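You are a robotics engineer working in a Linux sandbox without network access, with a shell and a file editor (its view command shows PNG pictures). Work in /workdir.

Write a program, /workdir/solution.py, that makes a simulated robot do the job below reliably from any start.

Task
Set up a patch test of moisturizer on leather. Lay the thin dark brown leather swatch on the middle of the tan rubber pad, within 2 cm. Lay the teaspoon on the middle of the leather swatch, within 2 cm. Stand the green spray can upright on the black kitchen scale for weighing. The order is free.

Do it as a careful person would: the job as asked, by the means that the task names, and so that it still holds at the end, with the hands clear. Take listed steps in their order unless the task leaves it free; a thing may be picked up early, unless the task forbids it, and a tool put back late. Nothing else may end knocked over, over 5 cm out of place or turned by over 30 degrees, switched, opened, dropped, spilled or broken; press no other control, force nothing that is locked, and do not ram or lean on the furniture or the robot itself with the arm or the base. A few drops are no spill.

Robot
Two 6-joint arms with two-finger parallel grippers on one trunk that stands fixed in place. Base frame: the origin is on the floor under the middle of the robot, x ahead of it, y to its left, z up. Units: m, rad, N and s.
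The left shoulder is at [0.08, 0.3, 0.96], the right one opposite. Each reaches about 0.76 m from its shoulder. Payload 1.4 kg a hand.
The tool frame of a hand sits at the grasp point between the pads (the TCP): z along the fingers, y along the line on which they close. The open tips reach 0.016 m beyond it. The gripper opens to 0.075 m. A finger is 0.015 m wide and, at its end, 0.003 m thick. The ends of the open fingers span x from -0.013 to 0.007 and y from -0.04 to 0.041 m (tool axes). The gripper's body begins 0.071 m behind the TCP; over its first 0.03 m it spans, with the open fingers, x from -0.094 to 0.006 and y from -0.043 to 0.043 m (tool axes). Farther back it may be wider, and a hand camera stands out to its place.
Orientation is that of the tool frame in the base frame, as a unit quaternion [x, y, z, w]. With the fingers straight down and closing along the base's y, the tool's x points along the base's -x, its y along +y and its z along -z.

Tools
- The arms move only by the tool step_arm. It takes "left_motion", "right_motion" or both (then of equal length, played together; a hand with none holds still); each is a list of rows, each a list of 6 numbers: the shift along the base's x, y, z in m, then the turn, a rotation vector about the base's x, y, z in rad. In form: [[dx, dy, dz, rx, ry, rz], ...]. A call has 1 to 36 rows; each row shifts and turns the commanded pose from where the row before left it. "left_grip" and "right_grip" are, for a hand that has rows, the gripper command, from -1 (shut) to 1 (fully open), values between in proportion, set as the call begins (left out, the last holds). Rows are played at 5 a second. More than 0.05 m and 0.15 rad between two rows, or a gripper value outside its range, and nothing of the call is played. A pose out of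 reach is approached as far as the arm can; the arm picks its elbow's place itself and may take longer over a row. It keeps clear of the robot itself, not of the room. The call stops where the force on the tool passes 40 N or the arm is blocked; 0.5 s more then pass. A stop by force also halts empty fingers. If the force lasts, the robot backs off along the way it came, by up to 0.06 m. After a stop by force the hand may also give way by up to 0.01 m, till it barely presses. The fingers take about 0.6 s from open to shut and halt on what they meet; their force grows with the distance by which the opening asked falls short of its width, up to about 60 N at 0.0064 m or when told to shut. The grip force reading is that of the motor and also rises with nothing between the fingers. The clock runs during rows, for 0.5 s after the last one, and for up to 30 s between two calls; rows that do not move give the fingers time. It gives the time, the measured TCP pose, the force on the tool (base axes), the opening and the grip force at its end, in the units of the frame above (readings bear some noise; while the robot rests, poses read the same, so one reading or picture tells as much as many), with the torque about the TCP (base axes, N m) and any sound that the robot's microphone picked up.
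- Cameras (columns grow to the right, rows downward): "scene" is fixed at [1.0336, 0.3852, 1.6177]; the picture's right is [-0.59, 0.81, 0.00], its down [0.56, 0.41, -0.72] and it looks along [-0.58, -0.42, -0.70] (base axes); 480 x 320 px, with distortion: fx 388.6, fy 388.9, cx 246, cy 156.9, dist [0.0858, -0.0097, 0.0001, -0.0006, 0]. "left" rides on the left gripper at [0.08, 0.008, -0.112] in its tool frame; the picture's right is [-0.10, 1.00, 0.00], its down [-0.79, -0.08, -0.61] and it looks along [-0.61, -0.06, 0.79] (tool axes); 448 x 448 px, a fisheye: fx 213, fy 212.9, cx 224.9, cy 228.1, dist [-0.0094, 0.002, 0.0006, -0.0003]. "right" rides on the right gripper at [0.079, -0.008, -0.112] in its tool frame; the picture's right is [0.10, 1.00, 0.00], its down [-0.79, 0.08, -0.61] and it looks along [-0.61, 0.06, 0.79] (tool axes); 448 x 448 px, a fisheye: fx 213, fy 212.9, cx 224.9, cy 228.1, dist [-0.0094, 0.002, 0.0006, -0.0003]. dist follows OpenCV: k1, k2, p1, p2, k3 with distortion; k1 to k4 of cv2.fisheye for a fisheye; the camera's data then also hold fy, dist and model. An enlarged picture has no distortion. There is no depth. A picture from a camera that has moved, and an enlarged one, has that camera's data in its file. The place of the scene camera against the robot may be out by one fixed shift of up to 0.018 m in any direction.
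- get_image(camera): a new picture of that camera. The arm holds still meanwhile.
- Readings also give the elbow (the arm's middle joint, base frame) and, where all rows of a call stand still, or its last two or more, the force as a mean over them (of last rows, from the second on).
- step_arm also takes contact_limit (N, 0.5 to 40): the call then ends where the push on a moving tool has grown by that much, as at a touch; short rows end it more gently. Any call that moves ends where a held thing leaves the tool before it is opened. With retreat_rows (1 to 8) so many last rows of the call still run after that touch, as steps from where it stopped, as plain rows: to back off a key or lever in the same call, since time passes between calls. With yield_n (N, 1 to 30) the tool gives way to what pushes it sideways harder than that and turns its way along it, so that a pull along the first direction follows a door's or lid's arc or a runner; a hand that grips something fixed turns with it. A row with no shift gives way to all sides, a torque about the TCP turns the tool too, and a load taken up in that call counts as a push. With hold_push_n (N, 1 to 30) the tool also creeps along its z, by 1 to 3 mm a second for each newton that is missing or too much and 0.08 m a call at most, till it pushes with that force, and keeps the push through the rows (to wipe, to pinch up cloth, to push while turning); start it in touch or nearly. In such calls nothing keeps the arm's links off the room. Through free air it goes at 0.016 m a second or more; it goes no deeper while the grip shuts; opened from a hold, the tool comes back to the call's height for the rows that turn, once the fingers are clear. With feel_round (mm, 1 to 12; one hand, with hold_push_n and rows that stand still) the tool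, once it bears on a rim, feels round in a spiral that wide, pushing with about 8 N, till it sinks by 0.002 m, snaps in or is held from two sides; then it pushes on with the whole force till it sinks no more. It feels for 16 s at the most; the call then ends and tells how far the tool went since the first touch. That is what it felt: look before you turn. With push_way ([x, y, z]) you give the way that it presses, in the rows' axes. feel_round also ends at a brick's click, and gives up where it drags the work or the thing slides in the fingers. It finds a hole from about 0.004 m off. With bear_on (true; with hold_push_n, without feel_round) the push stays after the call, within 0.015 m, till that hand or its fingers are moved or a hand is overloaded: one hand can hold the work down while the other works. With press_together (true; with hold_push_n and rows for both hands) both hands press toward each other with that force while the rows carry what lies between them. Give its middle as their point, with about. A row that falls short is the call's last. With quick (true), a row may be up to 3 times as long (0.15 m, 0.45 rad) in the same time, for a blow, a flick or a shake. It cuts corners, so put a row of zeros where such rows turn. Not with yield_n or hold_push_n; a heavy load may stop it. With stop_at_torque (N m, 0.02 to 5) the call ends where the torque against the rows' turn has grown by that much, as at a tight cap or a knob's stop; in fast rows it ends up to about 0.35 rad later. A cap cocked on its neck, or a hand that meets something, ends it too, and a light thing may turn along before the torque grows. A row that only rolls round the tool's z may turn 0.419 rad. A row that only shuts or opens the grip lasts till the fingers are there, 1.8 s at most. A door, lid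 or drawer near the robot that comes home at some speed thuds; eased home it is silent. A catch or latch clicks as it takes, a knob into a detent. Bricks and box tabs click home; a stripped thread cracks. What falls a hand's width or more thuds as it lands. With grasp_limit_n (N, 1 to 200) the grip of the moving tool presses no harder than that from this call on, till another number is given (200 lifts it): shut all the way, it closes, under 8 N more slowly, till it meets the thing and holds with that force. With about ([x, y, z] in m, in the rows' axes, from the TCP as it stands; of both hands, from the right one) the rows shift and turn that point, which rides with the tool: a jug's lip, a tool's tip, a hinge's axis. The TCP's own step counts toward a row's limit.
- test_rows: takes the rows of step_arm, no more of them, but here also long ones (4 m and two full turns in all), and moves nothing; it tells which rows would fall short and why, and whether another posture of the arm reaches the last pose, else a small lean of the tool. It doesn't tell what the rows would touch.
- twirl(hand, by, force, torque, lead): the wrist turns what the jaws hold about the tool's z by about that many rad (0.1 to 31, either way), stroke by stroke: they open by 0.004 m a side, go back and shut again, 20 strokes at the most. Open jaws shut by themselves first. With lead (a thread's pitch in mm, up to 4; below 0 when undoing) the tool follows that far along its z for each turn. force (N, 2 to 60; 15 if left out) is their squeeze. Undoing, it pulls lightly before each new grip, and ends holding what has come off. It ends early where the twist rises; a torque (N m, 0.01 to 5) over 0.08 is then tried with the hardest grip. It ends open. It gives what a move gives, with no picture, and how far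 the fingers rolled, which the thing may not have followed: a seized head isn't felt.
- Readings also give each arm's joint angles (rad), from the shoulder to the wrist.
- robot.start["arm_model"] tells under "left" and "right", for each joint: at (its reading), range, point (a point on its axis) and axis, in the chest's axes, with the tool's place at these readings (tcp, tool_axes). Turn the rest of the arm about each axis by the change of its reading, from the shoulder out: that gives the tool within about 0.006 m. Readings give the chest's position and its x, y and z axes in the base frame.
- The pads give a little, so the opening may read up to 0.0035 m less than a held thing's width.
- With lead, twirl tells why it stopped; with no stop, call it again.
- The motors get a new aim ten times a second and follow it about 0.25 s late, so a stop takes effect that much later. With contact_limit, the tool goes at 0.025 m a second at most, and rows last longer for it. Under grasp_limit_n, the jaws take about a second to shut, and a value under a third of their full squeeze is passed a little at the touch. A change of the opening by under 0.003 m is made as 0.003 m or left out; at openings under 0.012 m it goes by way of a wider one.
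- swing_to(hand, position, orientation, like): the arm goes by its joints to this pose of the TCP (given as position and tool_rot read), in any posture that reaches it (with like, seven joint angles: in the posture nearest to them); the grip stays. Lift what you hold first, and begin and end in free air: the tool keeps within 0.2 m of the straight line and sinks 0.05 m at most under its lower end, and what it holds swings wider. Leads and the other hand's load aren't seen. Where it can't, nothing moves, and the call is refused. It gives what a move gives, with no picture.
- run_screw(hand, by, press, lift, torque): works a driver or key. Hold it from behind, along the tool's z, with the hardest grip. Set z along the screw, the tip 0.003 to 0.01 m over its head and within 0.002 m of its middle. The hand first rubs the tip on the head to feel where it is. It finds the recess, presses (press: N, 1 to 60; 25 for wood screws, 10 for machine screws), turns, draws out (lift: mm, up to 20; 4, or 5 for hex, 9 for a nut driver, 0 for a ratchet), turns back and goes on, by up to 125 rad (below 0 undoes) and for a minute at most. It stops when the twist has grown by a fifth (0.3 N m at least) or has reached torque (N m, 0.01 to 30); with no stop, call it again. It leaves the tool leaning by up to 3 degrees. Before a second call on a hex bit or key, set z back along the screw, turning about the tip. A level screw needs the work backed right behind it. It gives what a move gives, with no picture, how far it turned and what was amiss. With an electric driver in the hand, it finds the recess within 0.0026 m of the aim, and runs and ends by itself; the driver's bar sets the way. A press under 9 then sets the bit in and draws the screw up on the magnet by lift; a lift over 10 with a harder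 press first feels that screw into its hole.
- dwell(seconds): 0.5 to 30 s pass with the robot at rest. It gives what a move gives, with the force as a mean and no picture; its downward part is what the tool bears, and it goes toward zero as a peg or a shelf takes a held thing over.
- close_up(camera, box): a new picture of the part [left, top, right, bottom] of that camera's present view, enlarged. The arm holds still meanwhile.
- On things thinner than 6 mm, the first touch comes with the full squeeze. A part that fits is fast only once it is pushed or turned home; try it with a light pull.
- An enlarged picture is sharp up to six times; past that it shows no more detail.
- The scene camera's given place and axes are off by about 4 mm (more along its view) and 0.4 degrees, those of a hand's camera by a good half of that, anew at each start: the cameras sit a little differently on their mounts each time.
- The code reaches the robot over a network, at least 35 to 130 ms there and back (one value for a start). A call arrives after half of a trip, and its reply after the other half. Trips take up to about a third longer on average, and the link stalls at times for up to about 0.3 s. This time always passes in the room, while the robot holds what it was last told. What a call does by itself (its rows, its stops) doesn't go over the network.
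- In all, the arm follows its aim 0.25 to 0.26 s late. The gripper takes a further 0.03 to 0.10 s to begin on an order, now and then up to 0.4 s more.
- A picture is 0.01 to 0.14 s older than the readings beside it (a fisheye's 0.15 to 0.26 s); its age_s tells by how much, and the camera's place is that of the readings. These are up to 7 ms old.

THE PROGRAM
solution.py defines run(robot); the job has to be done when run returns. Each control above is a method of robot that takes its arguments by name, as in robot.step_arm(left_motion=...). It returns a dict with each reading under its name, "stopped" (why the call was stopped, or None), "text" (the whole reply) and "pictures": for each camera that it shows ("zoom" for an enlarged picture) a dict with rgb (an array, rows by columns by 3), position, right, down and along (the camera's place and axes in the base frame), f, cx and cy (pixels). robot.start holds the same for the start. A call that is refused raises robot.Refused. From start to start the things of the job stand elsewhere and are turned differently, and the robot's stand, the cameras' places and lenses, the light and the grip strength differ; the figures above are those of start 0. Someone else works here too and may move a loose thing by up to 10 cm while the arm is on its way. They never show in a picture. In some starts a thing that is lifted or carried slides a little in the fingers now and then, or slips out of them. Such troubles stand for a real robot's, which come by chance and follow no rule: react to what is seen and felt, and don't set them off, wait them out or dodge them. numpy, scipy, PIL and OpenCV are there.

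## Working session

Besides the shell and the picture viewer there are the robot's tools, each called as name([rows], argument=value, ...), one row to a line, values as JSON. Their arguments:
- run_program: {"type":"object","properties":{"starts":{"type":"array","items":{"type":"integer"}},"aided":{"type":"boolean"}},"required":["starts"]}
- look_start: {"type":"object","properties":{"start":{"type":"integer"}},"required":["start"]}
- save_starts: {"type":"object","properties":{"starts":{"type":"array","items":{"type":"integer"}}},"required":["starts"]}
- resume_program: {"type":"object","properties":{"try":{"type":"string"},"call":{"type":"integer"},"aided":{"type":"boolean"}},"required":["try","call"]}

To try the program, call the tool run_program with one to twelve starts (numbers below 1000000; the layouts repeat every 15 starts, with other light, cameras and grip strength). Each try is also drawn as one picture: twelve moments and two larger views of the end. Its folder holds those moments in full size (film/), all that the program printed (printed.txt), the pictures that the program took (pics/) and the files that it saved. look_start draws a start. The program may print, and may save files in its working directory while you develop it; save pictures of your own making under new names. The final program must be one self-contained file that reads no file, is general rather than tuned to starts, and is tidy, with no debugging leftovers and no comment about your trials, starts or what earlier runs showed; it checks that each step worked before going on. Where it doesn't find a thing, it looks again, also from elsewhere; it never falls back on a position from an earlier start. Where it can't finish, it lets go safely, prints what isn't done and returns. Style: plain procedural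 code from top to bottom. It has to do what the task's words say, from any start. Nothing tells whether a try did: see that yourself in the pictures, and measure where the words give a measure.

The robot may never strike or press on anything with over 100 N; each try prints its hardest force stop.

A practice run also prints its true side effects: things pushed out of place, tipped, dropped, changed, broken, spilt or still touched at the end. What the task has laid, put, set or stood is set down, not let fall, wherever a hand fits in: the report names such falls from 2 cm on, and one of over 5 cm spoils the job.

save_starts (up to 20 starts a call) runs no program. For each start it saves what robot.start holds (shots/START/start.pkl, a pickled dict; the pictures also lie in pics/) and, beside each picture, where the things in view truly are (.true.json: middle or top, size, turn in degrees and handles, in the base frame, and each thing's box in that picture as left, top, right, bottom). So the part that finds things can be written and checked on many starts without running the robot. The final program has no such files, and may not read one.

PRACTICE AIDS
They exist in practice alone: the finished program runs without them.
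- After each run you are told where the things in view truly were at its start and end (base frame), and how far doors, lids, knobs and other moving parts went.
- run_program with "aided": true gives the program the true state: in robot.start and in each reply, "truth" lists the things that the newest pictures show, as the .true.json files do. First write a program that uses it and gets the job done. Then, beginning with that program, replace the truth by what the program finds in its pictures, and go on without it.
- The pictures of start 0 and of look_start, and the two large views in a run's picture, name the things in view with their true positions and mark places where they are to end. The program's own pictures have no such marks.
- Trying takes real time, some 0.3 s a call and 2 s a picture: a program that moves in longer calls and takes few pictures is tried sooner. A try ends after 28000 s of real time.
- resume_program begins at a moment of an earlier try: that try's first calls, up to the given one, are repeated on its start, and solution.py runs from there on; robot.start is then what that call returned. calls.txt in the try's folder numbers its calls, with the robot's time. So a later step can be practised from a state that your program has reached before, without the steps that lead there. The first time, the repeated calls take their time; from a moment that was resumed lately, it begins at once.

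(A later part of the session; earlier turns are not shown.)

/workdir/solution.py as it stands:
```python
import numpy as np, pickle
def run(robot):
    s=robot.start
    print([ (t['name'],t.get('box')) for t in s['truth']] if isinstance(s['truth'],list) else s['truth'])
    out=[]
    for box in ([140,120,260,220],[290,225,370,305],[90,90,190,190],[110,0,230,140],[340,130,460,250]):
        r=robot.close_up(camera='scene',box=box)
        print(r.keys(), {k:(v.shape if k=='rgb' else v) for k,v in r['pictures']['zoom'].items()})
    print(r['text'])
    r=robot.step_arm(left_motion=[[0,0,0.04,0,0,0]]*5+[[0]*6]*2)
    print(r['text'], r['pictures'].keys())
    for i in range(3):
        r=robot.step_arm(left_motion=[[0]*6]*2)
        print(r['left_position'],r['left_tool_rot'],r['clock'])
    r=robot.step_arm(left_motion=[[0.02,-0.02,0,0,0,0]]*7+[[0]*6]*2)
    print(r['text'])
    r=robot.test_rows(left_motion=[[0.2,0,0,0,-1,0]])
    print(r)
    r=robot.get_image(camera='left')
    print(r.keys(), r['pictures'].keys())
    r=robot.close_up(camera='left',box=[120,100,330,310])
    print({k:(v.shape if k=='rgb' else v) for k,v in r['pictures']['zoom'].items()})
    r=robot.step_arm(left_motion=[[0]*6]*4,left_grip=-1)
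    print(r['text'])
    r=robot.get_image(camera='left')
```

```bash
cd /workdir; ls runs/002_start0 runs/002_start0/pics; cut -c1-420 runs/002_start0/printed.txt | sed -n 2,70p | grep -v '^right\|^chest'; cat runs/002_start0/calls.txt | cut -c1-150
```

```text
runs/002_start0:
calls.txt
film
film.png
pics
printed.txt
solution.py

runs/002_start0/pics:
000_left.json
000_left.png
000_right.json
000_right.png
000_scene.json
000_scene.png
001_zoom.json
001_zoom.png
002_zoom.json
002_zoom.png
003_zoom.json
003_zoom.png
004_zoom.json
004_zoom.png
005_zoom.json
005_zoom.png
013_left.json
013_left.png
014_zoom.json
014_zoom.png
016_left.json
016_left.png
dict_keys(['stopped', 'text', '3.21 times; it has an f, cx and cy of its own', 'truth', 'pictures']) {'position': array([1.0336, 0.3852, 1.6177]), 'right': array([-0.5914,  0.8064,  0.    ]), 'down': array([ 0.5624,  0.4125, -0.7166]), 'along': array([-0.5779, -0.4238, -0.6974]), 'f': 1247.3, 'cx': 386.4, 'cy': 118.1, 'age_s': 0.099, 'rgb': (320, 480, 3)}
dict_keys(['stopped', 'text', '4.06 times; it has an f, cx and cy of its own', 'truth', 'pictures']) {'position': array([1.0336, 0.3852, 1.6177]), 'right': array([-0.5914,  0.8064,  0.    ]), 'down': array([ 0.5624,  0.4125, -0.7166]), 'along': array([-0.5779, -0.4238, -0.6974]), 'f': 1579.4, 'cx': -97.9, 'cy': -273.7, 'age_s': 0.082, 'rgb': (320, 480, 3)}
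dict_keys(['stopped', 'text', '3.22 times; it has an f, cx and cy of its own', 'truth', 'pictures']) {'position': array([1.0336, 0.3852, 1.6177]), 'right': array([-0.5914,  0.8064,  0.    ]), 'down': array([ 0.5624,  0.4125, -0.7166]), 'along': array([-0.5779, -0.4238, -0.6974]), 'f': 1249.4, 'cx': 576.8, 'cy': 213.7, 'age_s': 0.066, 'rgb': (320, 480, 3)}
dict_keys(['stopped', 'text', '2.32 times; it has an f, cx and cy of its own', 'truth', 'pictures']) {'position': array([1.0336, 0.3852, 1.6177]), 'right': array([-0.5914,  0.8064,  0.    ]), 'down': array([ 0.5624,  0.4125, -0.7166]), 'along': array([-0.5779, -0.4238, -0.6974]), 'f': 901.3, 'cx': 414.1, 'cy': 358.8, 'age_s': 0.049, 'rgb': (320, 480, 3)}
dict_keys(['stopped', 'text', '2.69 times; it has an f, cx and cy of its own', 'truth', 'pictures']) {'position': array([1.0336, 0.3852, 1.6177]), 'right': array([-0.5914,  0.8064,  0.    ]), 'down': array([ 0.5624,  0.4125, -0.7166]), 'along': array([-0.5779, -0.4238, -0.6974]), 'f': 1045.4, 'cx': -166.7, 'cy': 72.0, 'age_s': 0.099, 'rgb': (320, 480, 3)}
2.69 times; it has an f, cx and cy of its own
clock: 1.6
left_position: [0.3995, 0.303, 1.0102]
left_tool_rot: [-0.001, 1.0, 0.003, 0.008]
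left_wrist_force: [-6.3, 0.6, -2.7]
left_moment: [-0.03, -0.08, 0.02]
left_finger_gap: 0.075
left_finger_force: 0.0
left_joint angles: [-0.005, 0.443, 0.0, 1.157, 1.525, 1.578, -0.003]
left_elbow: [0.1929, 0.3012, 1.1981]
left hand out of reach, approached as far as the arm can: row 4 (row 4: joint 4 at its end (1 is at the shoulder); short by 0.035 m and 0.0 rad)
left joints allow a turn about the tool's z of: [2.094, -2.094]
[0.3996, 0.303, 1.0102] [-0.001, 1.0, 0.003, 0.008] 2.5
[0.3996, 0.303, 1.0102] [-0.001, 1.0, 0.003, 0.008] 3.5
[0.3996, 0.303, 1.0102] [-0.001, 1.0, 0.003, 0.008] 4.5
clock: 5.3
left_position: [0.4048, 0.298, 1.0095]
left_tool_rot: [0.0, 1.0, 0.003, 0.011]
left_wrist_force: [-8.4, 1.2, -5.1]
left_moment: [-0.05, -0.05, -0.09]
left_finger_gap: 0.075
left_finger_force: 0.0
left_joint angles: [0.007, 0.457, 0.0, 1.138, 1.524, 1.578, 0.007]
left_elbow: [0.197, 0.2991, 1.1971]
left hand out of reach, approached as far as the arm can: row 1 (row 1: joint 4 at its end (1 is at the shoulder); short by 0.019 m and 0.0 rad)
left joints allow a turn about the tool's z of: [2.094, -2.094]
{'stopped': None, 'text': 'every row is in reach', 'every row is in reach': '', 'truth': [{'name': 'dry leather swatch', 'centre': [0.61, -0.07, 1.01], 'size': [0.122, 0.152, 0.002], 'yaw': -90.0, 'tilt': 0, 'foot_top_z': [1.009, 1.011]}, {'name': 'silicone swatch pad', 'centre': [0.522, 0.104, 0.92], 'size': [0.15, 0.2, 0.012], 'yaw': 172.0, 'tilt': 0, 'foot_top_z': [0.914, 0.926]}, {'name': 'teaspoon', 'centre': [0
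dict_keys(['stopped', 'text', 'taken', 'truth', 'pictures']) dict_keys(['left'])
{'position': array([0.3242, 0.3042, 1.1189]), 'right': array([0.0982, 0.9951, 0.01  ]), 'down': array([ 0.7722, -0.0826,  0.63  ]), 'along': array([ 0.6278, -0.0541, -0.7766]), 'f': 356.0, 'cx': 223.6, 'cy': 281.1, 'age_s': 0.203, 'rgb': (448, 448, 3)}
clock: 7.2
left_position: [0.4065, 0.2974, 1.0098]
left_tool_rot: [0.001, 1.0, 0.003, 0.013]
left_wrist_force: [-3.7, 1.2, -3.2]
left_mean force: [-4.63, 0.67, -2.37]
left_moment: [-0.03, -0.08, 0.0]
left_finger_gap: 0.0
left_finger_force: 42.0
left_joint angles: [0.01, 0.463, 0.0, 1.127, 1.524, 1.578, 0.009]
left_elbow: [0.1981, 0.2988, 1.1961]
1 0.0 s close_up
2 0.1 s close_up
3 0.1 s close_up
4 0.2 s close_up
5 0.2 s close_up
6 1.6 s step_arm
7 2.5 s step_arm
8 3.5 s step_arm
9 4.5 s step_arm
10 5.3 s step_arm
11 5.3 s test_rows
12 5.4 s get_image
13 5.4 s close_up
14 7.2 s step_arm
15 7.2 s get_image
```

```bash
cd /workdir; cat > dev/mont.py <<'E'
import sys, cv2, numpy as np
# usage: mont.py out cols scale files...
out,cols,sc=sys.argv[1],int(sys.argv[2]),float(sys.argv[3])
ims=[cv2.imread(f) for f in sys.argv[4:]]
H=max(i.shape[0] for i in ims);W=max(i.shape[1] for i in ims)
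rows=(len(ims)+cols-1)//cols
M=np.zeros((rows*H,cols*W,3),np.uint8)
for k,i in enumerate(ims):
    M[k//cols*H:k//cols*H+i.shape[0],k%cols*W:k%cols*W+i.shape[1]]=i
    cv2.putText(M,sys.argv[4+k].split('/')[-1][:-4],(k%cols*W+4,k//cols*H+14),0,0.45,(0,255,255),1)
cv2.imwrite(out,cv2.resize(M,None,fx=sc,fy=sc,interpolation=cv2.INTER_AREA if sc<1 else cv2.INTER_CUBIC))
E
P=runs/002_start0/pics; python3 dev/mont.py dev/m.png 3 1 $P/00[1-5]_zoom.png $P/013_left.png $P/014_zoom.png $P/016_left.png
```

```text
(no output)
```

View /workdir/dev/m.png

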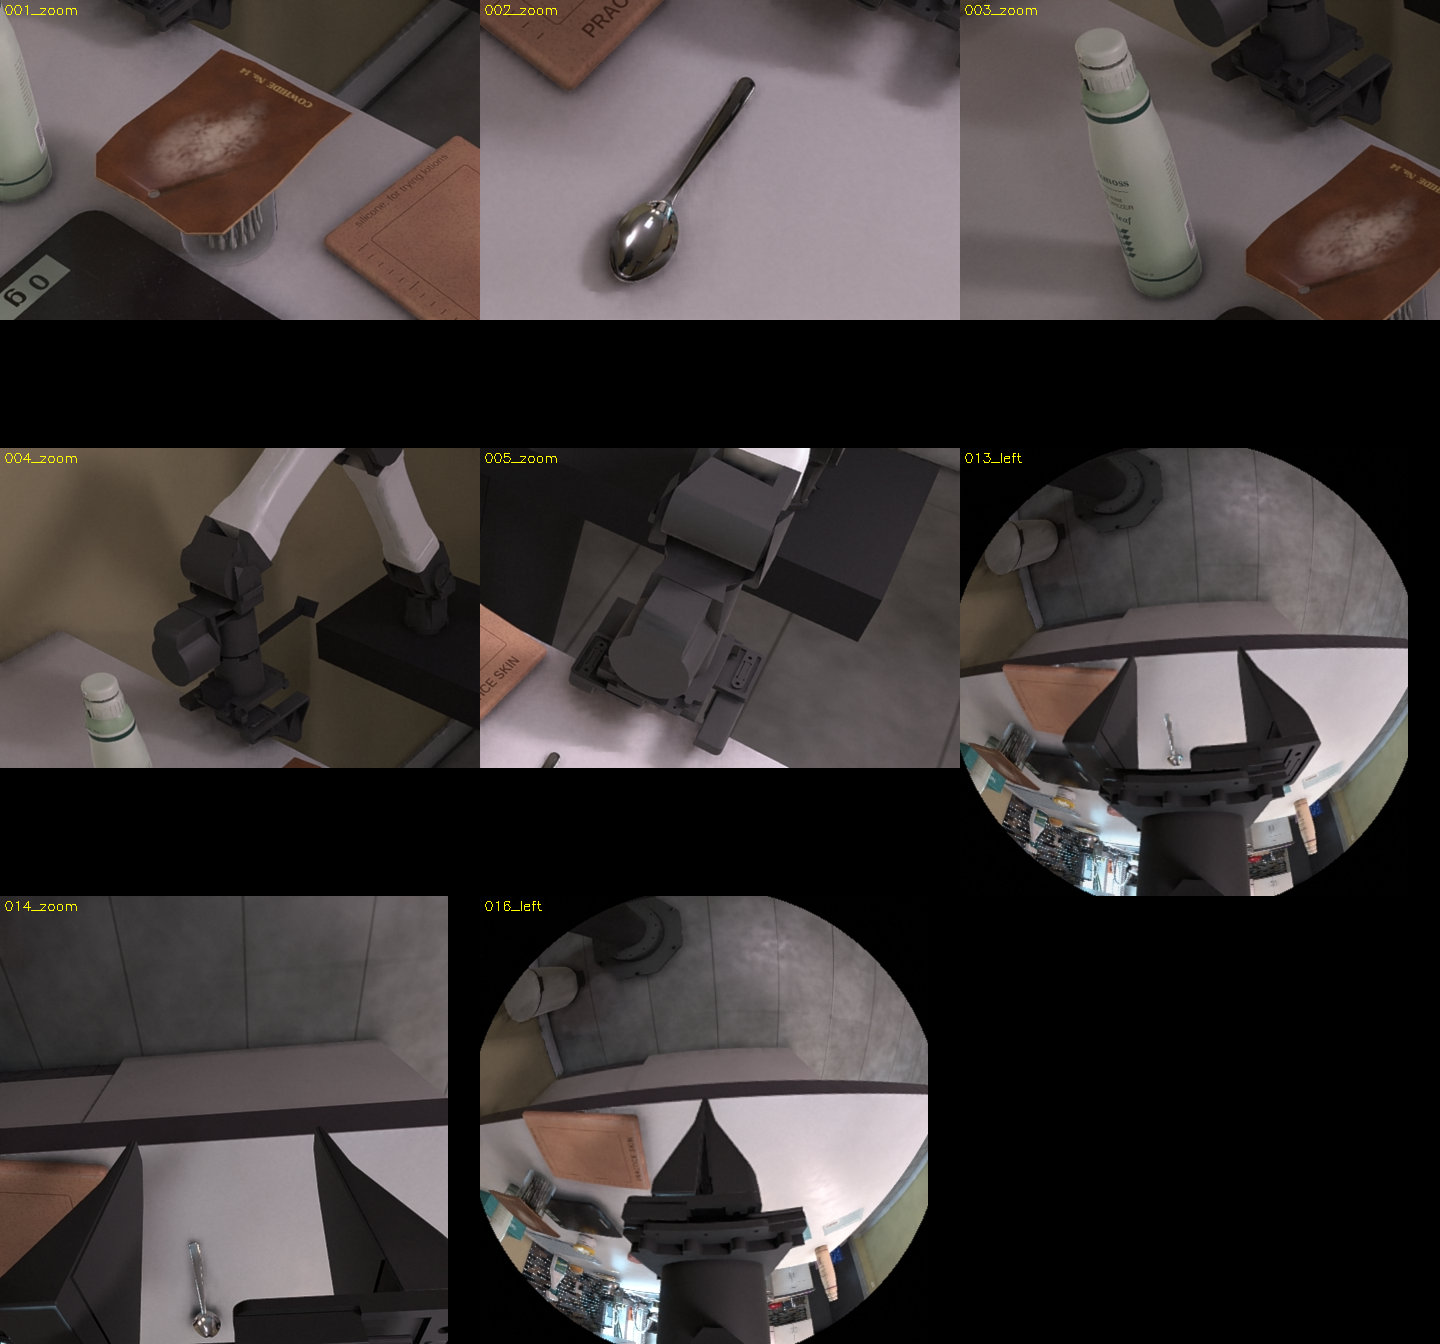

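```bash
cd /workdir; cat > dev/kin.py <<'E'
import numpy as np, cv2
from scipy.spatial.transform import Rotation as Rot
SIDE={'left':1.0,'right':-1.0}
UPPER,FORE,WRIST,BEND=0.264,0.2522,0.0738,0.2395
WRIST_TO_TCP=np.array([0.044,0,0.167])
LO=np.array([-2.58,-1.53,0.035,-1.535,-1.535,-2.05]); HI=np.array([2.58,2.05,3.05,1.535,1.535,2.05])
def turn(v): return Rot.from_rotvec(v).as_matrix()
def axes(yaw,pitch,roll=0.0):
    return turn([0,0,yaw])@turn([0,np.pi/2+pitch,0])@turn([0,0,roll])
def ik(hand,p,R):
    w=p-R@WRIST_TO_TCP-np.array([0.06,0.3*SIDE[hand],0.96])
    q1=np.arctan2(w[1],w[0]); 
    B=turn([0,0,-q1])@R
    q5=np.arcsin(np.clip(B[1,2],-1,1)); pitch=np.arctan2(-B[2,2],B[0,2])
    q6=np.arctan2(B[1,0],B[1,1])
    r=np.hypot(w[0],w[1])-0.02-WRIST*np.cos(pitch); h=w[2]+WRIST*np.sin(pitch)
    d=np.hypot(r,h)
    c=(d*d-UPPER**2-FORE**2)/(2*UPPER*FORE)
    if abs(c)>1: return None
    e=np.arccos(c)
    up=np.arctan2(h,r)+np.arctan2(FORE*np.sin(e),UPPER+FORE*np.cos(e))
    q2=np.pi/2-up; q3=e+BEND; q4=np.pi/2+pitch-q2-q3
    return np.array([q1,q2,q3,q4,q5,q6])
def fk(hand,q):
    A=turn([0,0,q[0]]); 
    s=np.array([0.06,0.3*SIDE[hand],0.96])+A@[0.02,0,0]
    e=s+A@turn([0,q[1],0])@[0,0,UPPER]
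    j4=e+A@turn([0,q[1]+q[2]-BEND,0])@[0,0,FORE]
    B=A@turn([0,q[1]+q[2]+q[3],0])
    w=j4+B@[0,0,WRIST]
    R=B@turn([-q[4],0,0])@turn([0,0,q[5]])
    return w+R@WRIST_TO_TCP,R,[s,e,j4,w]
def ok(q,m=0.05): return q is not None and (q>LO+m).all() and (q<HI-m).all()
E
cat > dev/t1.py <<'E'
import sys; sys.path.insert(0,'dev')
from kin import *
import pickle
for i in (0,2,9):
    d=pickle.load(open(f'shots/{i}/start.pkl','rb'))
    for h in SIDE:
        p=np.array(d[h+'_position']);R=Rot.from_quat(d[h+'_tool_rot']).as_matrix()
        q=ik(h,p,R); print(h,q.round(3),d[h+'_joint angles'],(fk(h,q)[0]-p).round(4),np.abs(fk(h,q)[1]-R).max().round(4),fk(h,q)[2][1].round(4),d[h+'_elbow'])
q=np.array([.3,.5,1.5,.2,.6,-.9]); print(ik('left',*fk('left',q)[:2]))
import json
for i in range(15):
    T={t['name']:t for t in json.load(open(f'shots/{i}/pics/000_scene.true.json'))['things']}
    can=np.array(T['aloe moisturizer spray']['centre']); pan=np.array(T['kitchen scale pan']['top'])
    s=f'{i}: '
    for th in (0,5,10,15,20):
        pk=[y for y in range(-90,91,5) if ok(ik('right',can*[1,1,0]+[0,0,1.025],axes(np.radians(y),np.radians(th))),0.1)]
        best=None
        for back in np.arange(0,0.08,0.005):
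            pl=[y for y in range(-90,91,5) if ok(ik('right',pan+[-back,0,0.111+0.02],axes(np.radians(y),np.radians(th))),0.1)]
            if pl: best=(round(float(back),3),pl[0],pl[-1]);break
        s+=f' th{th} pick {pk[0] if pk else None}..{pk[-1] if pk else None} {best} |'
    print(s)
E
python3 dev/t1.py
```

```text
left [0.005 0.464 1.623 1.048 0.008 0.005] [-0.005, 0.464, 0.0, 1.625, 1.045, 1.578, -0.005] [0. 0. 0.] 0.0 [0.1982 0.3006 1.1961] [0.1979, 0.3011, 1.1961]
right [-0.004  0.464  1.628  1.046 -0.002 -0.006] [-0.003, 0.466, 0.0, 1.628, 1.044, 1.573, -0.005] [0. 0. 0.] 0.0 [ 0.1982 -0.3006  1.1961] [0.198, -0.301, 1.1959]
left [-0.002  0.085  1.522  1.533  0.006  0.004] [0.002, 0.084, 0.0, 1.525, 1.531, 1.578, -0.005] [-0. -0.  0.] 0.0 [0.1024 0.2999 1.223 ] [0.1019, 0.3, 1.2232]
right [-0.631  0.026  1.58   1.531 -0.009 -0.627] [-0.632, 0.023, 0.0, 1.585, 1.527, 1.58, -0.627] [-0. -0.  0.] 0.0 [ 0.0816 -0.3158  1.2239] [0.0812, -0.3149, 1.224]
left [0.268 0.125 2.078 0.934 0.007 0.279] [-0.269, 0.127, 0.0, 2.08, 0.932, 1.578, -0.278] [-0. -0.  0.] 0.0 [0.111  0.314  1.2219] [0.1109, 0.314, 1.222]
right [-0.27   0.128  2.076  0.938  0.004 -0.268] [-0.271, 0.127, 0.0, 2.079, 0.935, 1.567, -0.269] [0. 0. 0.] 0.0 [ 0.1118 -0.3143  1.2218] [0.1119, -0.3138, 1.2221]
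[ 0.3  0.5  1.5  0.2  0.6 -0.9]
0:  th0 pick -60..70 (0.0, 0, 45) | th5 pick -60..70 (0.0, 5, 35) | th10 pick -55..65 (0.005, 20, 20) | th15 pick -50..65 (0.025, 15, 30) | th20 pick -45..60 (0.045, 15, 30) |
1:  th0 pick -70..60 (0.0, -5, 30) | th5 pick -70..55 (0.0, 5, 20) | th10 pick -65..50 (0.015, 5, 20) | th15 pick -60..50 (0.03, 10, 20) | th20 pick -55..45 (0.05, 10, 20) |
2:  th0 pick -55..60 (0.0, -45, 75) | th5 pick -55..60 (0.0, -40, 70) | th10 pick -65..70 (0.0, -35, 65) | th15 pick -65..70 (0.0, -30, 60) | th20 pick -65..70 (0.0, -25, 55) |
3:  th0 pick -55..65 (0.0, 0, 40) | th5 pick -60..65 (0.0, 15, 30) | th10 pick -65..70 (0.015, 15, 30) | th15 pick -65..70 (0.03, 20, 25) | th20 pick -65..70 (0.05, 25, 25) |
4:  th0 pick -55..55 (0.0, -40, 75) | th5 pick -60..55 (0.0, -35, 70) | th10 pick -70..65 (0.0, -30, 65) | th15 pick -70..65 (0.0, -25, 60) | th20 pick -70..65 (0.0, -20, 50) |
5:  th0 pick -65..55 (0.0, -45, 85) | th5 pick -65..55 (0.0, -40, 80) | th10 pick -75..65 (0.0, -35, 75) | th15 pick -75..65 (0.0, -30, 70) | th20 pick -75..65 (0.0, -25, 65) |
6:  th0 pick -55..55 (0.0, -25, 65) | th5 pick -55..60 (0.0, -20, 60) | th10 pick -65..70 (0.0, -15, 50) | th15 pick -65..70 (0.0, -5, 45) | th20 pick -70..70 (0.0, 10, 30) |
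7:  th0 pick -75..50 (0.025, 5, 15) | th5 pick -80..50 (0.035, 10, 10) | th10 pick -80..55 (0.05, 5, 15) | th15 pick -75..50 (0.07, 0, 20) | th20 pick -75..50 None |
8:  th0 pick -70..50 (0.03, 5, 20) | th5 pick -70..55 (0.04, 5, 15) | th10 pick -80..60 (0.055, 5, 15) | th15 pick -75..60 (0.07, 10, 10) | th20 pick -75..60 None |
9:  th0 pick -60..60 (0.0, 5, 45) | th5 pick -65..65 (0.0, 15, 35) | th10 pick -70..70 (0.01, 25, 25) | th15 pick -70..70 (0.03, 20, 30) | th20 pick -70..65 (0.05, 25, 30) |
10:  th0 pick -60..70 (0.0, 15, 25) | th5 pick -60..65 (0.01, 20, 20) | th10 pick -55..60 (0.025, 20, 20) | th15 pick -50..55 (0.045, 15, 30) | th20 pick -45..50 (0.065, 15, 30) |
11:  th0 pick -60..65 (0.0, 10, 15) | th5 pick -60..65 (0.015, 5, 20) | th10 pick -65..70 (0.03, 5, 25) | th15 pick -65..70 (0.045, 5, 20) | th20 pick -65..70 (0.065, 5, 20) |
12:  th0 pick -65..60 (0.0, 10, 30) | th5 pick -70..65 (0.01, 15, 30) | th10 pick -65..60 (0.025, 15, 30) | th15 pick -65..60 (0.04, 20, 25) | th20 pick -60..55 (0.06, 25, 25) |
13:  th0 pick -35..70 (0.0, -35, 75) | th5 pick -40..70 (0.0, -30, 70) | th10 pick -50..80 (0.0, -25, 65) | th15 pick -50..85 (0.0, -15, 60) | th20 pick -50..85 (0.0, -10, 50) |
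14:  th0 pick -80..35 (0.0, -60, 70) | th5 pick -80..35 (0.0, -55, 65) | th10 pick -90..45 (0.0, -50, 60) | th15 pick -90..45 (0.0, -45, 55) | th20 pick -90..45 (0.0, -40, 50) |
```

```bash
cd /workdir; cat > dev/mot.py <<'E'
def pose(r,hand): return np.array(r[hand+'_position']),Rot.from_quat(r[hand+'_tool_rot']).as_matrix()
AIM={}
def play(robot,hand,poses,still=1,**kw):
    p0,R0=AIM[hand]; rows=[]
    for p,R in poses:
        rows.append(list(p-p0)+list(Rot.from_matrix(R@R0.T).as_rotvec())); p0,R0=p,R
    rows+=[[0.0]*6]*still
    rows=[[float(v) for v in r] for r in rows]
    for i in range(0,len(rows),36):
        r=robot.step_arm(**{hand+'_motion':rows[i:i+36]},**kw)
        if r['stopped'] or 'out of reach' in r['text']: print('!!',r['stopped'],[l for l in r['text'].split('\n') if 'reach' in l])
    AIM[hand]=(p0,R0)
    return r
def line(a,b,step=0.03,ang=0.1):
    v=Rot.from_matrix(b[1]@a[1].T).as_rotvec()
    n=int(max(1,np.ceil(np.linalg.norm(b[0]-a[0])/step),np.ceil(np.linalg.norm(v)/ang)))
    return [(a[0]+(b[0]-a[0])*t,turn(v*t)@a[1]) for t in np.arange(1,n+1)/n]
def sweep(hand,a,b,step=0.035,ang=0.11):
    qa,qb=ik(hand,*a),ik(hand,*b)
    for n in range(1,200):
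        P=[a]+[fk(hand,qa+(qb-qa)*t)[:2] for t in np.arange(1,n+1)/n]
        if all(np.linalg.norm(u[0]-v[0])<step and Rot.from_matrix(u[1]@v[1].T).magnitude()<ang for u,v in zip(P,P[1:])): return P[1:]
def rep(r,hand,tag):
    p,R=pose(r,hand); a=AIM[hand]
    print(tag,hand,'t',r['clock'],'p',p,'err mm',((p-a[0])*1e3).round(1),'deg',np.degrees(Rot.from_matrix(R@a[1].T).as_rotvec()).round(1),'F',r[hand+'_wrist_force'],'gap',r[hand+'_finger_gap'],r[hand+'_finger_force'])
def project(c,P):
    d=(np.asarray(P,float)-c['position'])@np.array([c['right'],c['down'],c['along']]).T
    x,y=d[...,0]/d[...,2],d[...,1]/d[...,2]
    if c.get('model')=='radial':
        k=c['dist']; r2=x*x+y*y; s=1+k[0]*r2+k[1]*r2*r2; x,y=x*s,y*s
    return np.stack([c['f']*x+c['cx'],c.get('fy',c['f'])*y+c['cy']],-1)
E
cat > dev/main_collect.py <<'E'
import pickle
D=np.radians
def run(robot):
    s=robot.start; log=[]
    for h in SIDE: AIM[h]=pose(s,h)
    def keep(tag,r,cam,hand=None,last=None):
        log.append(dict(tag=tag,pic=r['pictures'][cam],truth=r['truth'],hand=hand,read={k:v for k,v in (last or {}).items() if k not in('pictures','truth')}))
    park={}
    for h in SIDE:
        a=AIM[h]; up=(np.array([a[0][0],a[0][1],max(a[0][2],1.0)]),a[1])
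        park[h]=fk(h,np.array([0.5 if h=='left' else -0.2,-0.35,1.75,1.2,0,0]))[:2]
        r=play(robot,h,line(a,up)+sweep(h,up,park[h])); rep(r,h,'park')
    r=robot.get_image(camera='scene'); keep('scene',r,'scene'); cam=r['pictures']['scene']
    T={t['name']:t for t in r['truth']}
    can=np.array(T['aloe moisturizer spray']['centre']);sw=np.array(T['dry leather swatch']['centre']);pad=np.array(T['silicone swatch pad']['centre']);sp=np.array(T['teaspoon']['centre']);pan=np.array(T['kitchen scale pan']['top'])
    for n,c,rad in (('can',can+[0,0,.015],.125),('swatch',sw,.11),('pad',pad,.13),('spoon',sp,.09),('scale',pan+[0,-.018,0],.14)):
        u=project(cam,c); k=rad*cam['f']/((c-cam['position'])@cam['along'])
        box=[int(max(0,u[0]-k)),int(max(0,u[1]-k)),int(min(480,u[0]+k)),int(min(320,u[1]+k))]
        keep('z_'+n,robot.close_up(camera='scene',box=box),'zoom')
    def visit(h,tag,p,R,swp=True):
        assert ok(ik(h,p,R),0.0),(tag,ik(h,p,R))
        r=play(robot,h,sweep(h,AIM[h],(p,R)) if swp else line(AIM[h],(p,R))); rep(r,h,tag)
        if tag: keep(tag,robot.get_image(camera=h),h,h,r)
        return r
    h='left'; yaw=0.0
    R=axes(0,D(55)); visit(h,'spoon_hi',sp+[-0.019,0,0.004]-0.13*R[:,2],R)
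    visit(h,'spoon_lo',sp+[-0.019,0,0.004]-0.045*R[:,2],R,False)
    visit(h,'',sp+[-0.1,0,0.15],R,False)
    yaw=np.arctan2(pad[1]-.3,pad[0]-.06); R=axes(yaw,D(55))
    visit(h,'pad_L',pad+[0,0,0.06]-0.09*R[:,2],R)
    for k in range(6):
        r=play(robot,h,[(AIM[h][0]+[0.002,0,0.002],AIM[h][1])]); rep(r,h,'small')
    visit(h,'',*park[h])
    h='right'; yaw=np.arctan2(sw[1]+.3,sw[0]-.06); R=axes(yaw,D(35))
    visit(h,'',fk(h,np.array([yaw,-0.35,1.4,0.9,0,0]))[0],fk(h,np.array([yaw,-0.35,1.4,0.9,0,0]))[1])
    visit(h,'swatch_hi',sw+[0,0,0.2]-0.1*R[:,2],R)
    visit(h,'',*park[h])
    pickle.dump(log,open('log.pkl','wb'))
E
cat dev/kin.py dev/mot.py dev/main_collect.py > solution.py; python3 -c "
exec(open('solution.py').read())
for q in ([0.5,-0.35,1.75,1.2,0,0],[0,-0.35,1.4,0.9,0,0]): print(fk('left',np.array(q)))"
```

```text
(array([0.27691443, 0.41850089, 1.07957133]), array([[-0.75199063, -0.47942554,  0.45239501],
       [-0.41081435,  0.87758256,  0.24714452],
       [-0.51550137,  0.        , -0.85688875]]), [array([0.07755165, 0.30958851, 0.96      ]), array([-0.00189153,  0.2661885 ,  1.2079944 ]), array([0.2010653 , 0.37706432, 1.3085922 ]), array([0.23445205, 0.39530359, 1.24535381])])
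(array([0.37963267, 0.3       , 1.25178077]), array([[-0.37018083,  0.        ,  0.92895972],
       [ 0.        ,  1.        ,  0.        ],
       [-0.92895972,  0.        , -0.37018083]]), [array([0.08, 0.3 , 0.96]), array([-0.01052502,  0.3       ,  1.2079944 ]), array([0.17222713, 0.3       , 1.38179455]), array([0.24078435, 0.3       , 1.3544752 ])])
```

run_program(starts=[0], aided=true)

```text
start 0: the program crashed; ended at 26 s after 23 calls; force stops 0; side effects: none; picture: runs/003_start0/film.png
truly, at the start (base frame, m): dry leather swatch middle [0.61, -0.07, 1.01], turned -90.0 degrees; silicone swatch pad middle [0.522, 0.104, 0.92], turned 172.0 degrees; teaspoon middle [0.616, 0.264, 0.921], turned 0.0 degrees; aloe moisturizer spray middle [0.666, -0.235, 1.009], turned 87.0 degrees; kitchen scale pan top [0.744, -0.032, 0.932], turned 0.0 degrees; cotton bud pot middle [0.61, -0.07, 0.961], turned -90.0 degrees; aloe spray collar middle [0.666, -0.235, 1.111], turned to 0.0 degrees (shut 0.0, open 35.0); aloe spray button middle [0.666, -0.235, 1.126], slid to -0.0 (shut 0.0, open 0.004); kitchen scale middle [0.744, -0.05, 0.923], turned 0.0 degrees; kitchen scale tare button middle [0.799, -0.136, 0.933], slid to -0.0 (shut 0.0, open 0.002)
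truly, at the end (base frame, m): dry leather swatch middle [0.61, -0.07, 1.01], turned -90.0 degrees; silicone swatch pad middle [0.522, 0.104, 0.92], turned 172.0 degrees; teaspoon middle [0.616, 0.264, 0.921], turned 0.0 degrees; aloe moisturizer spray middle [0.666, -0.235, 1.009], turned 87.0 degrees; kitchen scale pan top [0.744, -0.032, 0.932], turned 0.0 degrees; aloe spray button middle [0.666, -0.235, 1.126], slid to -0.0 (shut 0.0, open 0.004); aloe spray collar middle [0.666, -0.235, 1.111], turned to 0.0 degrees (shut 0.0, open 35.0); cotton bud pot middle [0.61, -0.07, 0.961], turned -90.0 degrees
truly, parts that move: aloe spray collar turns from 0 (shut) to 35 (open) degrees: 0 at the start, 0 to 0 on the way, 0 at the end; aloe spray button slides from 0 (shut) to 4 (open) mm: -0 at the start, -0 to -0 on the way, -0 at the end; kitchen scale tare button slides from 0 (shut) to 2 (open) mm: -0 at the start, -0 to -0 on the way, -0 at the end
park left t 3.0 p [0.2785 0.4194 1.0795] err mm [ 1.6  0.9 -0.1] deg [-0.   0.4 -0.4] F [1.6, 1.5, 3.4] gap 0.075 0.0
park right t 5.7 p [ 0.3024 -0.3492  1.0787] err mm [ 0.2 -0.1 -0.9] deg [-0.1  0.2 -0. ] F [0.5, 1.1, 0.2] gap 0.075 0.0
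spoon_hi left t 8.9 p [0.5184 0.2667 1.0327] err mm [-4.   2.7  1.2] deg [-0.1  0.2 -0. ] F [-5.0, 0.7, -2.9] gap 0.075 0.1
spoon_lo left t 10.3 p [0.5671 0.2646 0.9643] err mm [-4.1  0.6  2.4] deg [-0.1  0.2  0.1] F [-6.4, 1.2, -1.9] gap 0.075 0.2
 left t 12.2 p [0.5165 0.2639 1.0614] err mm [ 0.5 -0.1 -9.6] deg [-0.2  0.8 -0.2] F [-0.5, 0.7, -2.0] gap 0.075 0.0
pad_L left t 13.9 p [0.474  0.1244 1.0487] err mm [-0.5  0.2 -5. ] deg [0.2 0.8 0.4] F [0.1, 0.6, -0.8] gap 0.075 0.0
small left t 14.9 p [0.4758 0.1245 1.0535] err mm [-0.7  0.3 -2.2] deg [-0.1  0.1  0.3] F [-3.4, 0.7, -1.3] gap 0.075 0.0
small left t 15.9 p [0.4778 0.1243 1.0582] err mm [-0.7  0.1  0.5] deg [-0.4 -0.4  0.4] F [-3.8, 1.3, -2.0] gap 0.075 0.1
small left t 16.8 p [0.4799 0.1241 1.0603] err mm [-0.6 -0.1  0.6] deg [-0.2 -0.4  0.3] F [-4.8, 1.8, -3.6] gap 0.075 0.1
small left t 17.8 p [0.4815 0.124  1.0623] err mm [-1.  -0.2  0.6] deg [-0.2 -0.4  0.3] F [-4.1, 1.4, -2.3] gap 0.075 0.0
small left t 18.7 p [0.4831 0.1234 1.0645] err mm [-1.4 -0.8  0.8] deg [-0.2 -0.5  0.3] F [-4.3, 1.9, -4.2] gap 0.075 0.1
small left t 19.7 p [0.4861 0.1239 1.0671] err mm [-0.4 -0.3  1.4] deg [-0.2 -0.4  0.3] F [-6.6, 2.4, -2.9] gap 0.075 0.1
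 left t 23.2 p [0.2792 0.4188 1.0797] err mm [2.3 0.3 0.1] deg [ 0.2 -0.4 -0.3] F [1.2, 0.3, 2.4] gap 0.075 0.0
 right t 25.8 p [ 0.3552 -0.1776  1.2471] err mm [ 0.3 -0.9 -4.7] deg [-0.2  1.  -0.3] F [-0.4, -0.4, -2.5] gap 0.075 0.2
Traceback (most recent call last):
  File "solution.py", line 100, in run
    visit(h,'swatch_hi',sw+[0,0,0.2]-0.1*R[:,2],R)
    ~~~~~^^^^^^^^^^^^^^^^^^^^^^^^^^^^^^^^^^^^^^^^^
  File "solution.py", line 85, in visit
    assert ok(ik(h,p,R),0.0),(tag,ik(h,p,R))
           ~~^^^^^^^^^^^^^^^
AssertionError: ('swatch_hi', None)
```

```bash
cd /workdir; python3 - <<'E'
s=open('dev/main_collect.py').read()
s=s.replace("R=axes(yaw,D(35))","R=axes(yaw,D(20))").replace("sw+[0,0,0.2]-0.1*R[:,2]","sw+[0,0,0.17]-0.13*R[:,2]")
s=s.replace("""    for k in range(6):
        r=play(robot,h,[(AIM[h][0]+[0.002,0,0.002],AIM[h][1])]); rep(r,h,'small')
""","")
s=s.replace("        assert ok(ik(h,p,R),0.0),(tag,ik(h,p,R))\n","        if not ok(ik(h,p,R),0.0): print('unreachable',tag); return\n")
s=s.replace("; rep(r,h,tag)","").replace("; rep(r,h,'park')","")
s=s.replace("    h='right'; yaw=np.arctan2(sw[1]+.3,sw[0]-.06)","    h='left'; yaw=np.arctan2(sw[1]-.3,sw[0]-.06)")
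open('dev/main_collect.py','w').write(s)
E
cat dev/kin.py dev/mot.py dev/main_collect.py > solution.py
```

```text
(no output)
```

run_program(starts=[0,2,3,7,11,13], aided=true)

```text
start 0: the program ran to its end; ended at 27 s after 20 calls; force stops 0; side effects: none; picture: runs/004_start0/film.png
truly, at the start (base frame, m): dry leather swatch middle [0.61, -0.07, 1.01], turned -90.0 degrees; silicone swatch pad middle [0.522, 0.104, 0.92], turned 172.0 degrees; teaspoon middle [0.616, 0.264, 0.921], turned 0.0 degrees; aloe moisturizer spray middle [0.666, -0.235, 1.009], turned 87.0 degrees; kitchen scale pan top [0.744, -0.032, 0.932], turned 0.0 degrees; cotton bud pot middle [0.61, -0.07, 0.961], turned -90.0 degrees; aloe spray collar middle [0.666, -0.235, 1.111], turned to 0.0 degrees (shut 0.0, open 35.0); aloe spray button middle [0.666, -0.235, 1.126], slid to -0.0 (shut 0.0, open 0.004); kitchen scale middle [0.744, -0.05, 0.923], turned 0.0 degrees; kitchen scale tare button middle [0.799, -0.136, 0.933], slid to -0.0 (shut 0.0, open 0.002)
truly, at the end (base frame, m): dry leather swatch middle [0.61, -0.07, 1.01], turned -90.0 degrees; silicone swatch pad middle [0.522, 0.104, 0.92], turned 172.0 degrees; teaspoon middle [0.616, 0.264, 0.921], turned 0.0 degrees; aloe moisturizer spray middle [0.666, -0.235, 1.009], turned 87.0 degrees; kitchen scale pan top [0.744, -0.032, 0.932], turned 0.0 degrees; aloe spray collar middle [0.666, -0.235, 1.111], turned to 0.0 degrees (shut 0.0, open 35.0); aloe spray button middle [0.666, -0.235, 1.126], slid to -0.0 (shut 0.0, open 0.004); cotton bud pot middle [0.61, -0.07, 0.961], turned -90.0 degrees
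truly, parts that move: aloe spray collar turns from 0 (shut) to 35 (open) degrees: 0 at the start, 0 to 0 on the way, 0 at the end; aloe spray button slides from 0 (shut) to 4 (open) mm: -0 at the start, -0 to -0 on the way, -0 at the end; kitchen scale tare button slides from 0 (shut) to 2 (open) mm: -0 at the start, -0 to -0 on the way, -0 at the end

start 2: the program ran to its end; ended at 26 s after 20 calls; force stops 0; side effects: none; picture: runs/004_start2/film.png
truly, at the start (base frame, m): dry leather swatch middle [0.46, -0.12, 1.01], turned -90.0 degrees; silicone swatch pad middle [0.466, 0.029, 0.92], turned 97.0 degrees; teaspoon middle [0.442, 0.189, 0.921], turned 0.0 degrees; aloe moisturizer spray middle [0.473, -0.283, 1.009], turned -141.0 degrees; kitchen scale pan top [0.68, -0.135, 0.932], turned 0.0 degrees; aloe spray collar middle [0.473, -0.283, 1.111], turned to 0.0 degrees (shut 0.0, open 35.0); aloe spray button middle [0.473, -0.283, 1.126], slid to -0.0 (shut 0.0, open 0.004); envelope middle [0.695, 0.335, 0.914], its own corners [[0.605, 0.43, 0.914], [0.687, 0.204, 0.917], [0.785, 0.24, 0.917], [0.703, 0.466, 0.914]], 100% lying open; cotton bud pot middle [0.46, -0.12, 0.961], turned -90.0 degrees
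truly, at the end (base frame, m): dry leather swatch middle [0.46, -0.12, 1.01], turned -90.0 degrees; silicone swatch pad middle [0.466, 0.029, 0.92], turned 97.0 degrees; teaspoon middle [0.442, 0.189, 0.921], turned 0.0 degrees; aloe moisturizer spray middle [0.473, -0.283, 1.009], turned -141.0 degrees; kitchen scale pan top [0.68, -0.135, 0.932], turned 0.0 degrees; aloe spray collar middle [0.473, -0.283, 1.111], turned to 0.0 degrees (shut 0.0, open 35.0); aloe spray button middle [0.473, -0.283, 1.126], slid to -0.0 (shut 0.0, open 0.004); cotton bud pot middle [0.46, -0.12, 0.961], turned -90.0 degrees
truly, parts that move: aloe spray collar turns from 0 (shut) to 35 (open) degrees: 0 at the start, 0 to 0 on the way, 0 at the end; aloe spray button slides from 0 (shut) to 4 (open) mm: -0 at the start, -0 to -0 on the way, -0 at the end; kitchen scale tare button slides from 0 (shut) to 2 (open) mm: -0 at the start, -0 to -0 on the way, -0 at the end

start 3: the program ran to its end; ended at 28 s after 20 calls; force stops 0; side effects: none; picture: runs/004_start3/film.png
truly, at the start (base frame, m): dry leather swatch middle [0.61, -0.07, 1.01], turned -90.0 degrees; silicone swatch pad middle [0.54, 0.117, 0.92], turned -82.0 degrees; teaspoon middle [0.561, 0.407, 0.921], turned 0.0 degrees; aloe moisturizer spray middle [0.561, -0.272, 1.009], turned 38.0 degrees; kitchen scale pan top [0.751, -0.032, 0.932], turned 0.0 degrees; aloe spray collar middle [0.561, -0.272, 1.111], turned to 0.0 degrees (shut 0.0, open 35.0); aloe spray button middle [0.561, -0.272, 1.126], slid to -0.0 (shut 0.0, open 0.004); cotton bud pot middle [0.61, -0.07, 0.961], turned -90.0 degrees
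truly, at the end (base frame, m): dry leather swatch middle [0.61, -0.07, 1.01], turned -90.0 degrees; silicone swatch pad middle [0.54, 0.117, 0.92], turned -82.0 degrees; teaspoon middle [0.561, 0.407, 0.921], turned 0.0 degrees; aloe moisturizer spray middle [0.561, -0.272, 1.009], turned 38.0 degrees; kitchen scale pan top [0.751, -0.032, 0.932], turned 0.0 degrees; aloe spray collar middle [0.561, -0.272, 1.111], turned to 0.0 degrees (shut 0.0, open 35.0); aloe spray button middle [0.561, -0.272, 1.126], slid to -0.0 (shut 0.0, open 0.004); cotton bud pot middle [0.61, -0.07, 0.961], turned -90.0 degrees
truly, parts that move: aloe spray collar turns from 0 (shut) to 35 (open) degrees: 0 at the start, 0 to 0 on the way, 0 at the end; aloe spray button slides from 0 (shut) to 4 (open) mm: -0 at the start, -0 to -0 on the way, -0 at the end; kitchen scale tare button slides from 0 (shut) to 2 (open) mm: -0 at the start, -0 to -0 on the way, -0 at the end

start 7: the program ran to its end; ended at 23 s after 16 calls; force stops 0; side effects: none; picture: runs/004_start7/film.png
truly, at the start (base frame, m): dry leather swatch middle [0.61, -0.27, 1.01], turned -90.0 degrees; silicone swatch pad middle [0.549, -0.07, 0.92], turned 80.0 degrees; teaspoon middle [0.561, 0.15, 0.921], turned 0.0 degrees; aloe moisturizer spray middle [0.612, -0.43, 1.009], turned 142.0 degrees; kitchen scale pan top [0.83, -0.186, 0.932], turned 0.0 degrees; cotton bud pot middle [0.61, -0.27, 0.961], turned -90.0 degrees; aloe spray collar middle [0.612, -0.43, 1.111], turned to 0.0 degrees (shut 0.0, open 35.0); aloe spray button middle [0.612, -0.43, 1.126], slid to -0.0 (shut 0.0, open 0.004); kitchen scale middle [0.83, -0.204, 0.923], turned 0.0 degrees
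truly, at the end (base frame, m): dry leather swatch middle [0.61, -0.27, 1.01], turned -90.0 degrees; silicone swatch pad middle [0.549, -0.07, 0.92], turned 80.0 degrees; teaspoon middle [0.561, 0.15, 0.921], turned 0.0 degrees; aloe moisturizer spray middle [0.612, -0.43, 1.009], turned 142.0 degrees; kitchen scale pan top [0.83, -0.186, 0.932], turned 0.0 degrees; aloe spray collar middle [0.612, -0.43, 1.111], turned to 0.0 degrees (shut 0.0, open 35.0); aloe spray button middle [0.612, -0.43, 1.126], slid to -0.0 (shut 0.0, open 0.004); cotton bud pot middle [0.61, -0.27, 0.961], turned -90.0 degrees
truly, parts that move: aloe spray collar turns from 0 (shut) to 35 (open) degrees: 0 at the start, 0 to 0 on the way, 0 at the end; aloe spray button slides from 0 (shut) to 4 (open) mm: -0 at the start, -0 to -0 on the way, -0 at the end
unreachable pad_L
unreachable swatch_hi

start 11: the program ran to its end; ended at 24 s after 18 calls; force stops 0; side effects: none; picture: runs/004_start11/film.png
truly, at the start (base frame, m): dry leather swatch middle [0.61, -0.17, 1.01], turned -90.0 degrees; silicone swatch pad middle [0.552, 0.13, 0.92], turned 92.0 degrees; teaspoon middle [0.526, 0.309, 0.921], turned 0.0 degrees; aloe moisturizer spray middle [0.559, -0.279, 1.009], turned 1.0 degrees; kitchen scale pan top [0.796, -0.132, 0.932], turned 0.0 degrees; cotton bud pot middle [0.61, -0.17, 0.961], turned -90.0 degrees; aloe spray collar middle [0.559, -0.279, 1.111], turned to 0.0 degrees (shut 0.0, open 35.0); aloe spray button middle [0.559, -0.279, 1.126], slid to -0.0 (shut 0.0, open 0.004); envelope middle [0.845, 0.285, 0.914], its own corners [[0.755, 0.38, 0.914], [0.837, 0.154, 0.917], [0.935, 0.19, 0.917], [0.853, 0.416, 0.914]],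 100% lying open
truly, at the end (base frame, m): dry leather swatch middle [0.61, -0.17, 1.01], turned -90.0 degrees; silicone swatch pad middle [0.552, 0.13, 0.92], turned 92.0 degrees; teaspoon middle [0.546, 0.394, 0.921], turned -4.0 degrees; aloe moisturizer spray middle [0.559, -0.279, 1.009], turned 1.0 degrees; kitchen scale pan top [0.796, -0.132, 0.932], turned 0.0 degrees; aloe spray collar middle [0.559, -0.279, 1.111], turned to 0.0 degrees (shut 0.0, open 35.0); aloe spray button middle [0.559, -0.279, 1.126], slid to -0.0 (shut 0.0, open 0.004); cotton bud pot middle [0.61, -0.17, 0.961], turned -90.0 degrees
truly, parts that move: aloe spray collar turns from 0 (shut) to 35 (open) degrees: 0 at the start, 0 to 0 on the way, 0 at the end; aloe spray button slides from 0 (shut) to 4 (open) mm: -0 at the start, -0 to -0 on the way, -0 at the end
unreachable swatch_hi

start 13: the program ran to its end; ended at 26 s after 20 calls; force stops 0; side effects: none; picture: runs/004_start13/film.png
truly, at the start (base frame, m): dry leather swatch middle [0.46, -0.07, 1.01], turned -90.0 degrees; silicone swatch pad middle [0.455, 0.137, 0.92], turned 102.0 degrees; teaspoon middle [0.459, 0.371, 0.921], turned 0.0 degrees; aloe moisturizer spray middle [0.41, -0.192, 1.009], turned -149.0 degrees; kitchen scale pan top [0.68, -0.065, 0.932], turned 0.0 degrees; aloe spray collar middle [0.41, -0.192, 1.111], turned to 0.0 degrees (shut 0.0, open 35.0); aloe spray button middle [0.41, -0.192, 1.126], slid to -0.0 (shut 0.0, open 0.004); cotton bud pot middle [0.46, -0.07, 0.961], turned -90.0 degrees; envelope middle [0.695, 0.385, 0.914], its own corners [[0.605, 0.48, 0.914], [0.687, 0.254, 0.917], [0.785, 0.29, 0.917], [0.703, 0.516, 0.914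]], 100% lying open
truly, at the end (base frame, m): dry leather swatch middle [0.46, -0.07, 1.01], turned -90.0 degrees; silicone swatch pad middle [0.455, 0.137, 0.92], turned 102.0 degrees; teaspoon middle [0.459, 0.371, 0.921], turned 0.0 degrees; aloe moisturizer spray middle [0.41, -0.192, 1.009], turned -149.0 degrees; kitchen scale pan top [0.68, -0.065, 0.932], turned 0.0 degrees; aloe spray collar middle [0.41, -0.192, 1.111], turned to 0.0 degrees (shut 0.0, open 35.0); aloe spray button middle [0.41, -0.192, 1.126], slid to -0.0 (shut 0.0, open 0.004); cotton bud pot middle [0.46, -0.07, 0.961], turned -90.0 degrees
truly, parts that move: aloe spray collar turns from 0 (shut) to 35 (open) degrees: 0 at the start, 0 to 0 on the way, 0 at the end; aloe spray button slides from 0 (shut) to 4 (open) mm: -0 at the start, -0 to -0 on the way, -0 at the end
```

```bash
cd /workdir; ls runs/004_start0 runs/004_start0/pics | tr '\n' ' '; python3 dev/mont.py dev/m.png 4 0.8 $(for s in 0 2 13; do ls runs/004_start$s/pics/0[012][0-9]_left.png | grep -v 000_; done)
```

```text
runs/004_start0: calls.txt film film.png log.pkl pics printed.txt solution.py  runs/004_start0/pics: 000_left.json 000_left.png 000_right.json 000_right.png 000_scene.json 000_scene.png 004_scene.json 004_scene.png 005_zoom.json 005_zoom.png 006_zoom.json 006_zoom.png 007_zoom.json 007_zoom.png 008_zoom.json 008_zoom.png 009_zoom.json 009_zoom.png 011_left.json 011_left.png 013_left.json 013_left.png 017_left.json 017_left.png 023_left.json 023_left.png 
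```

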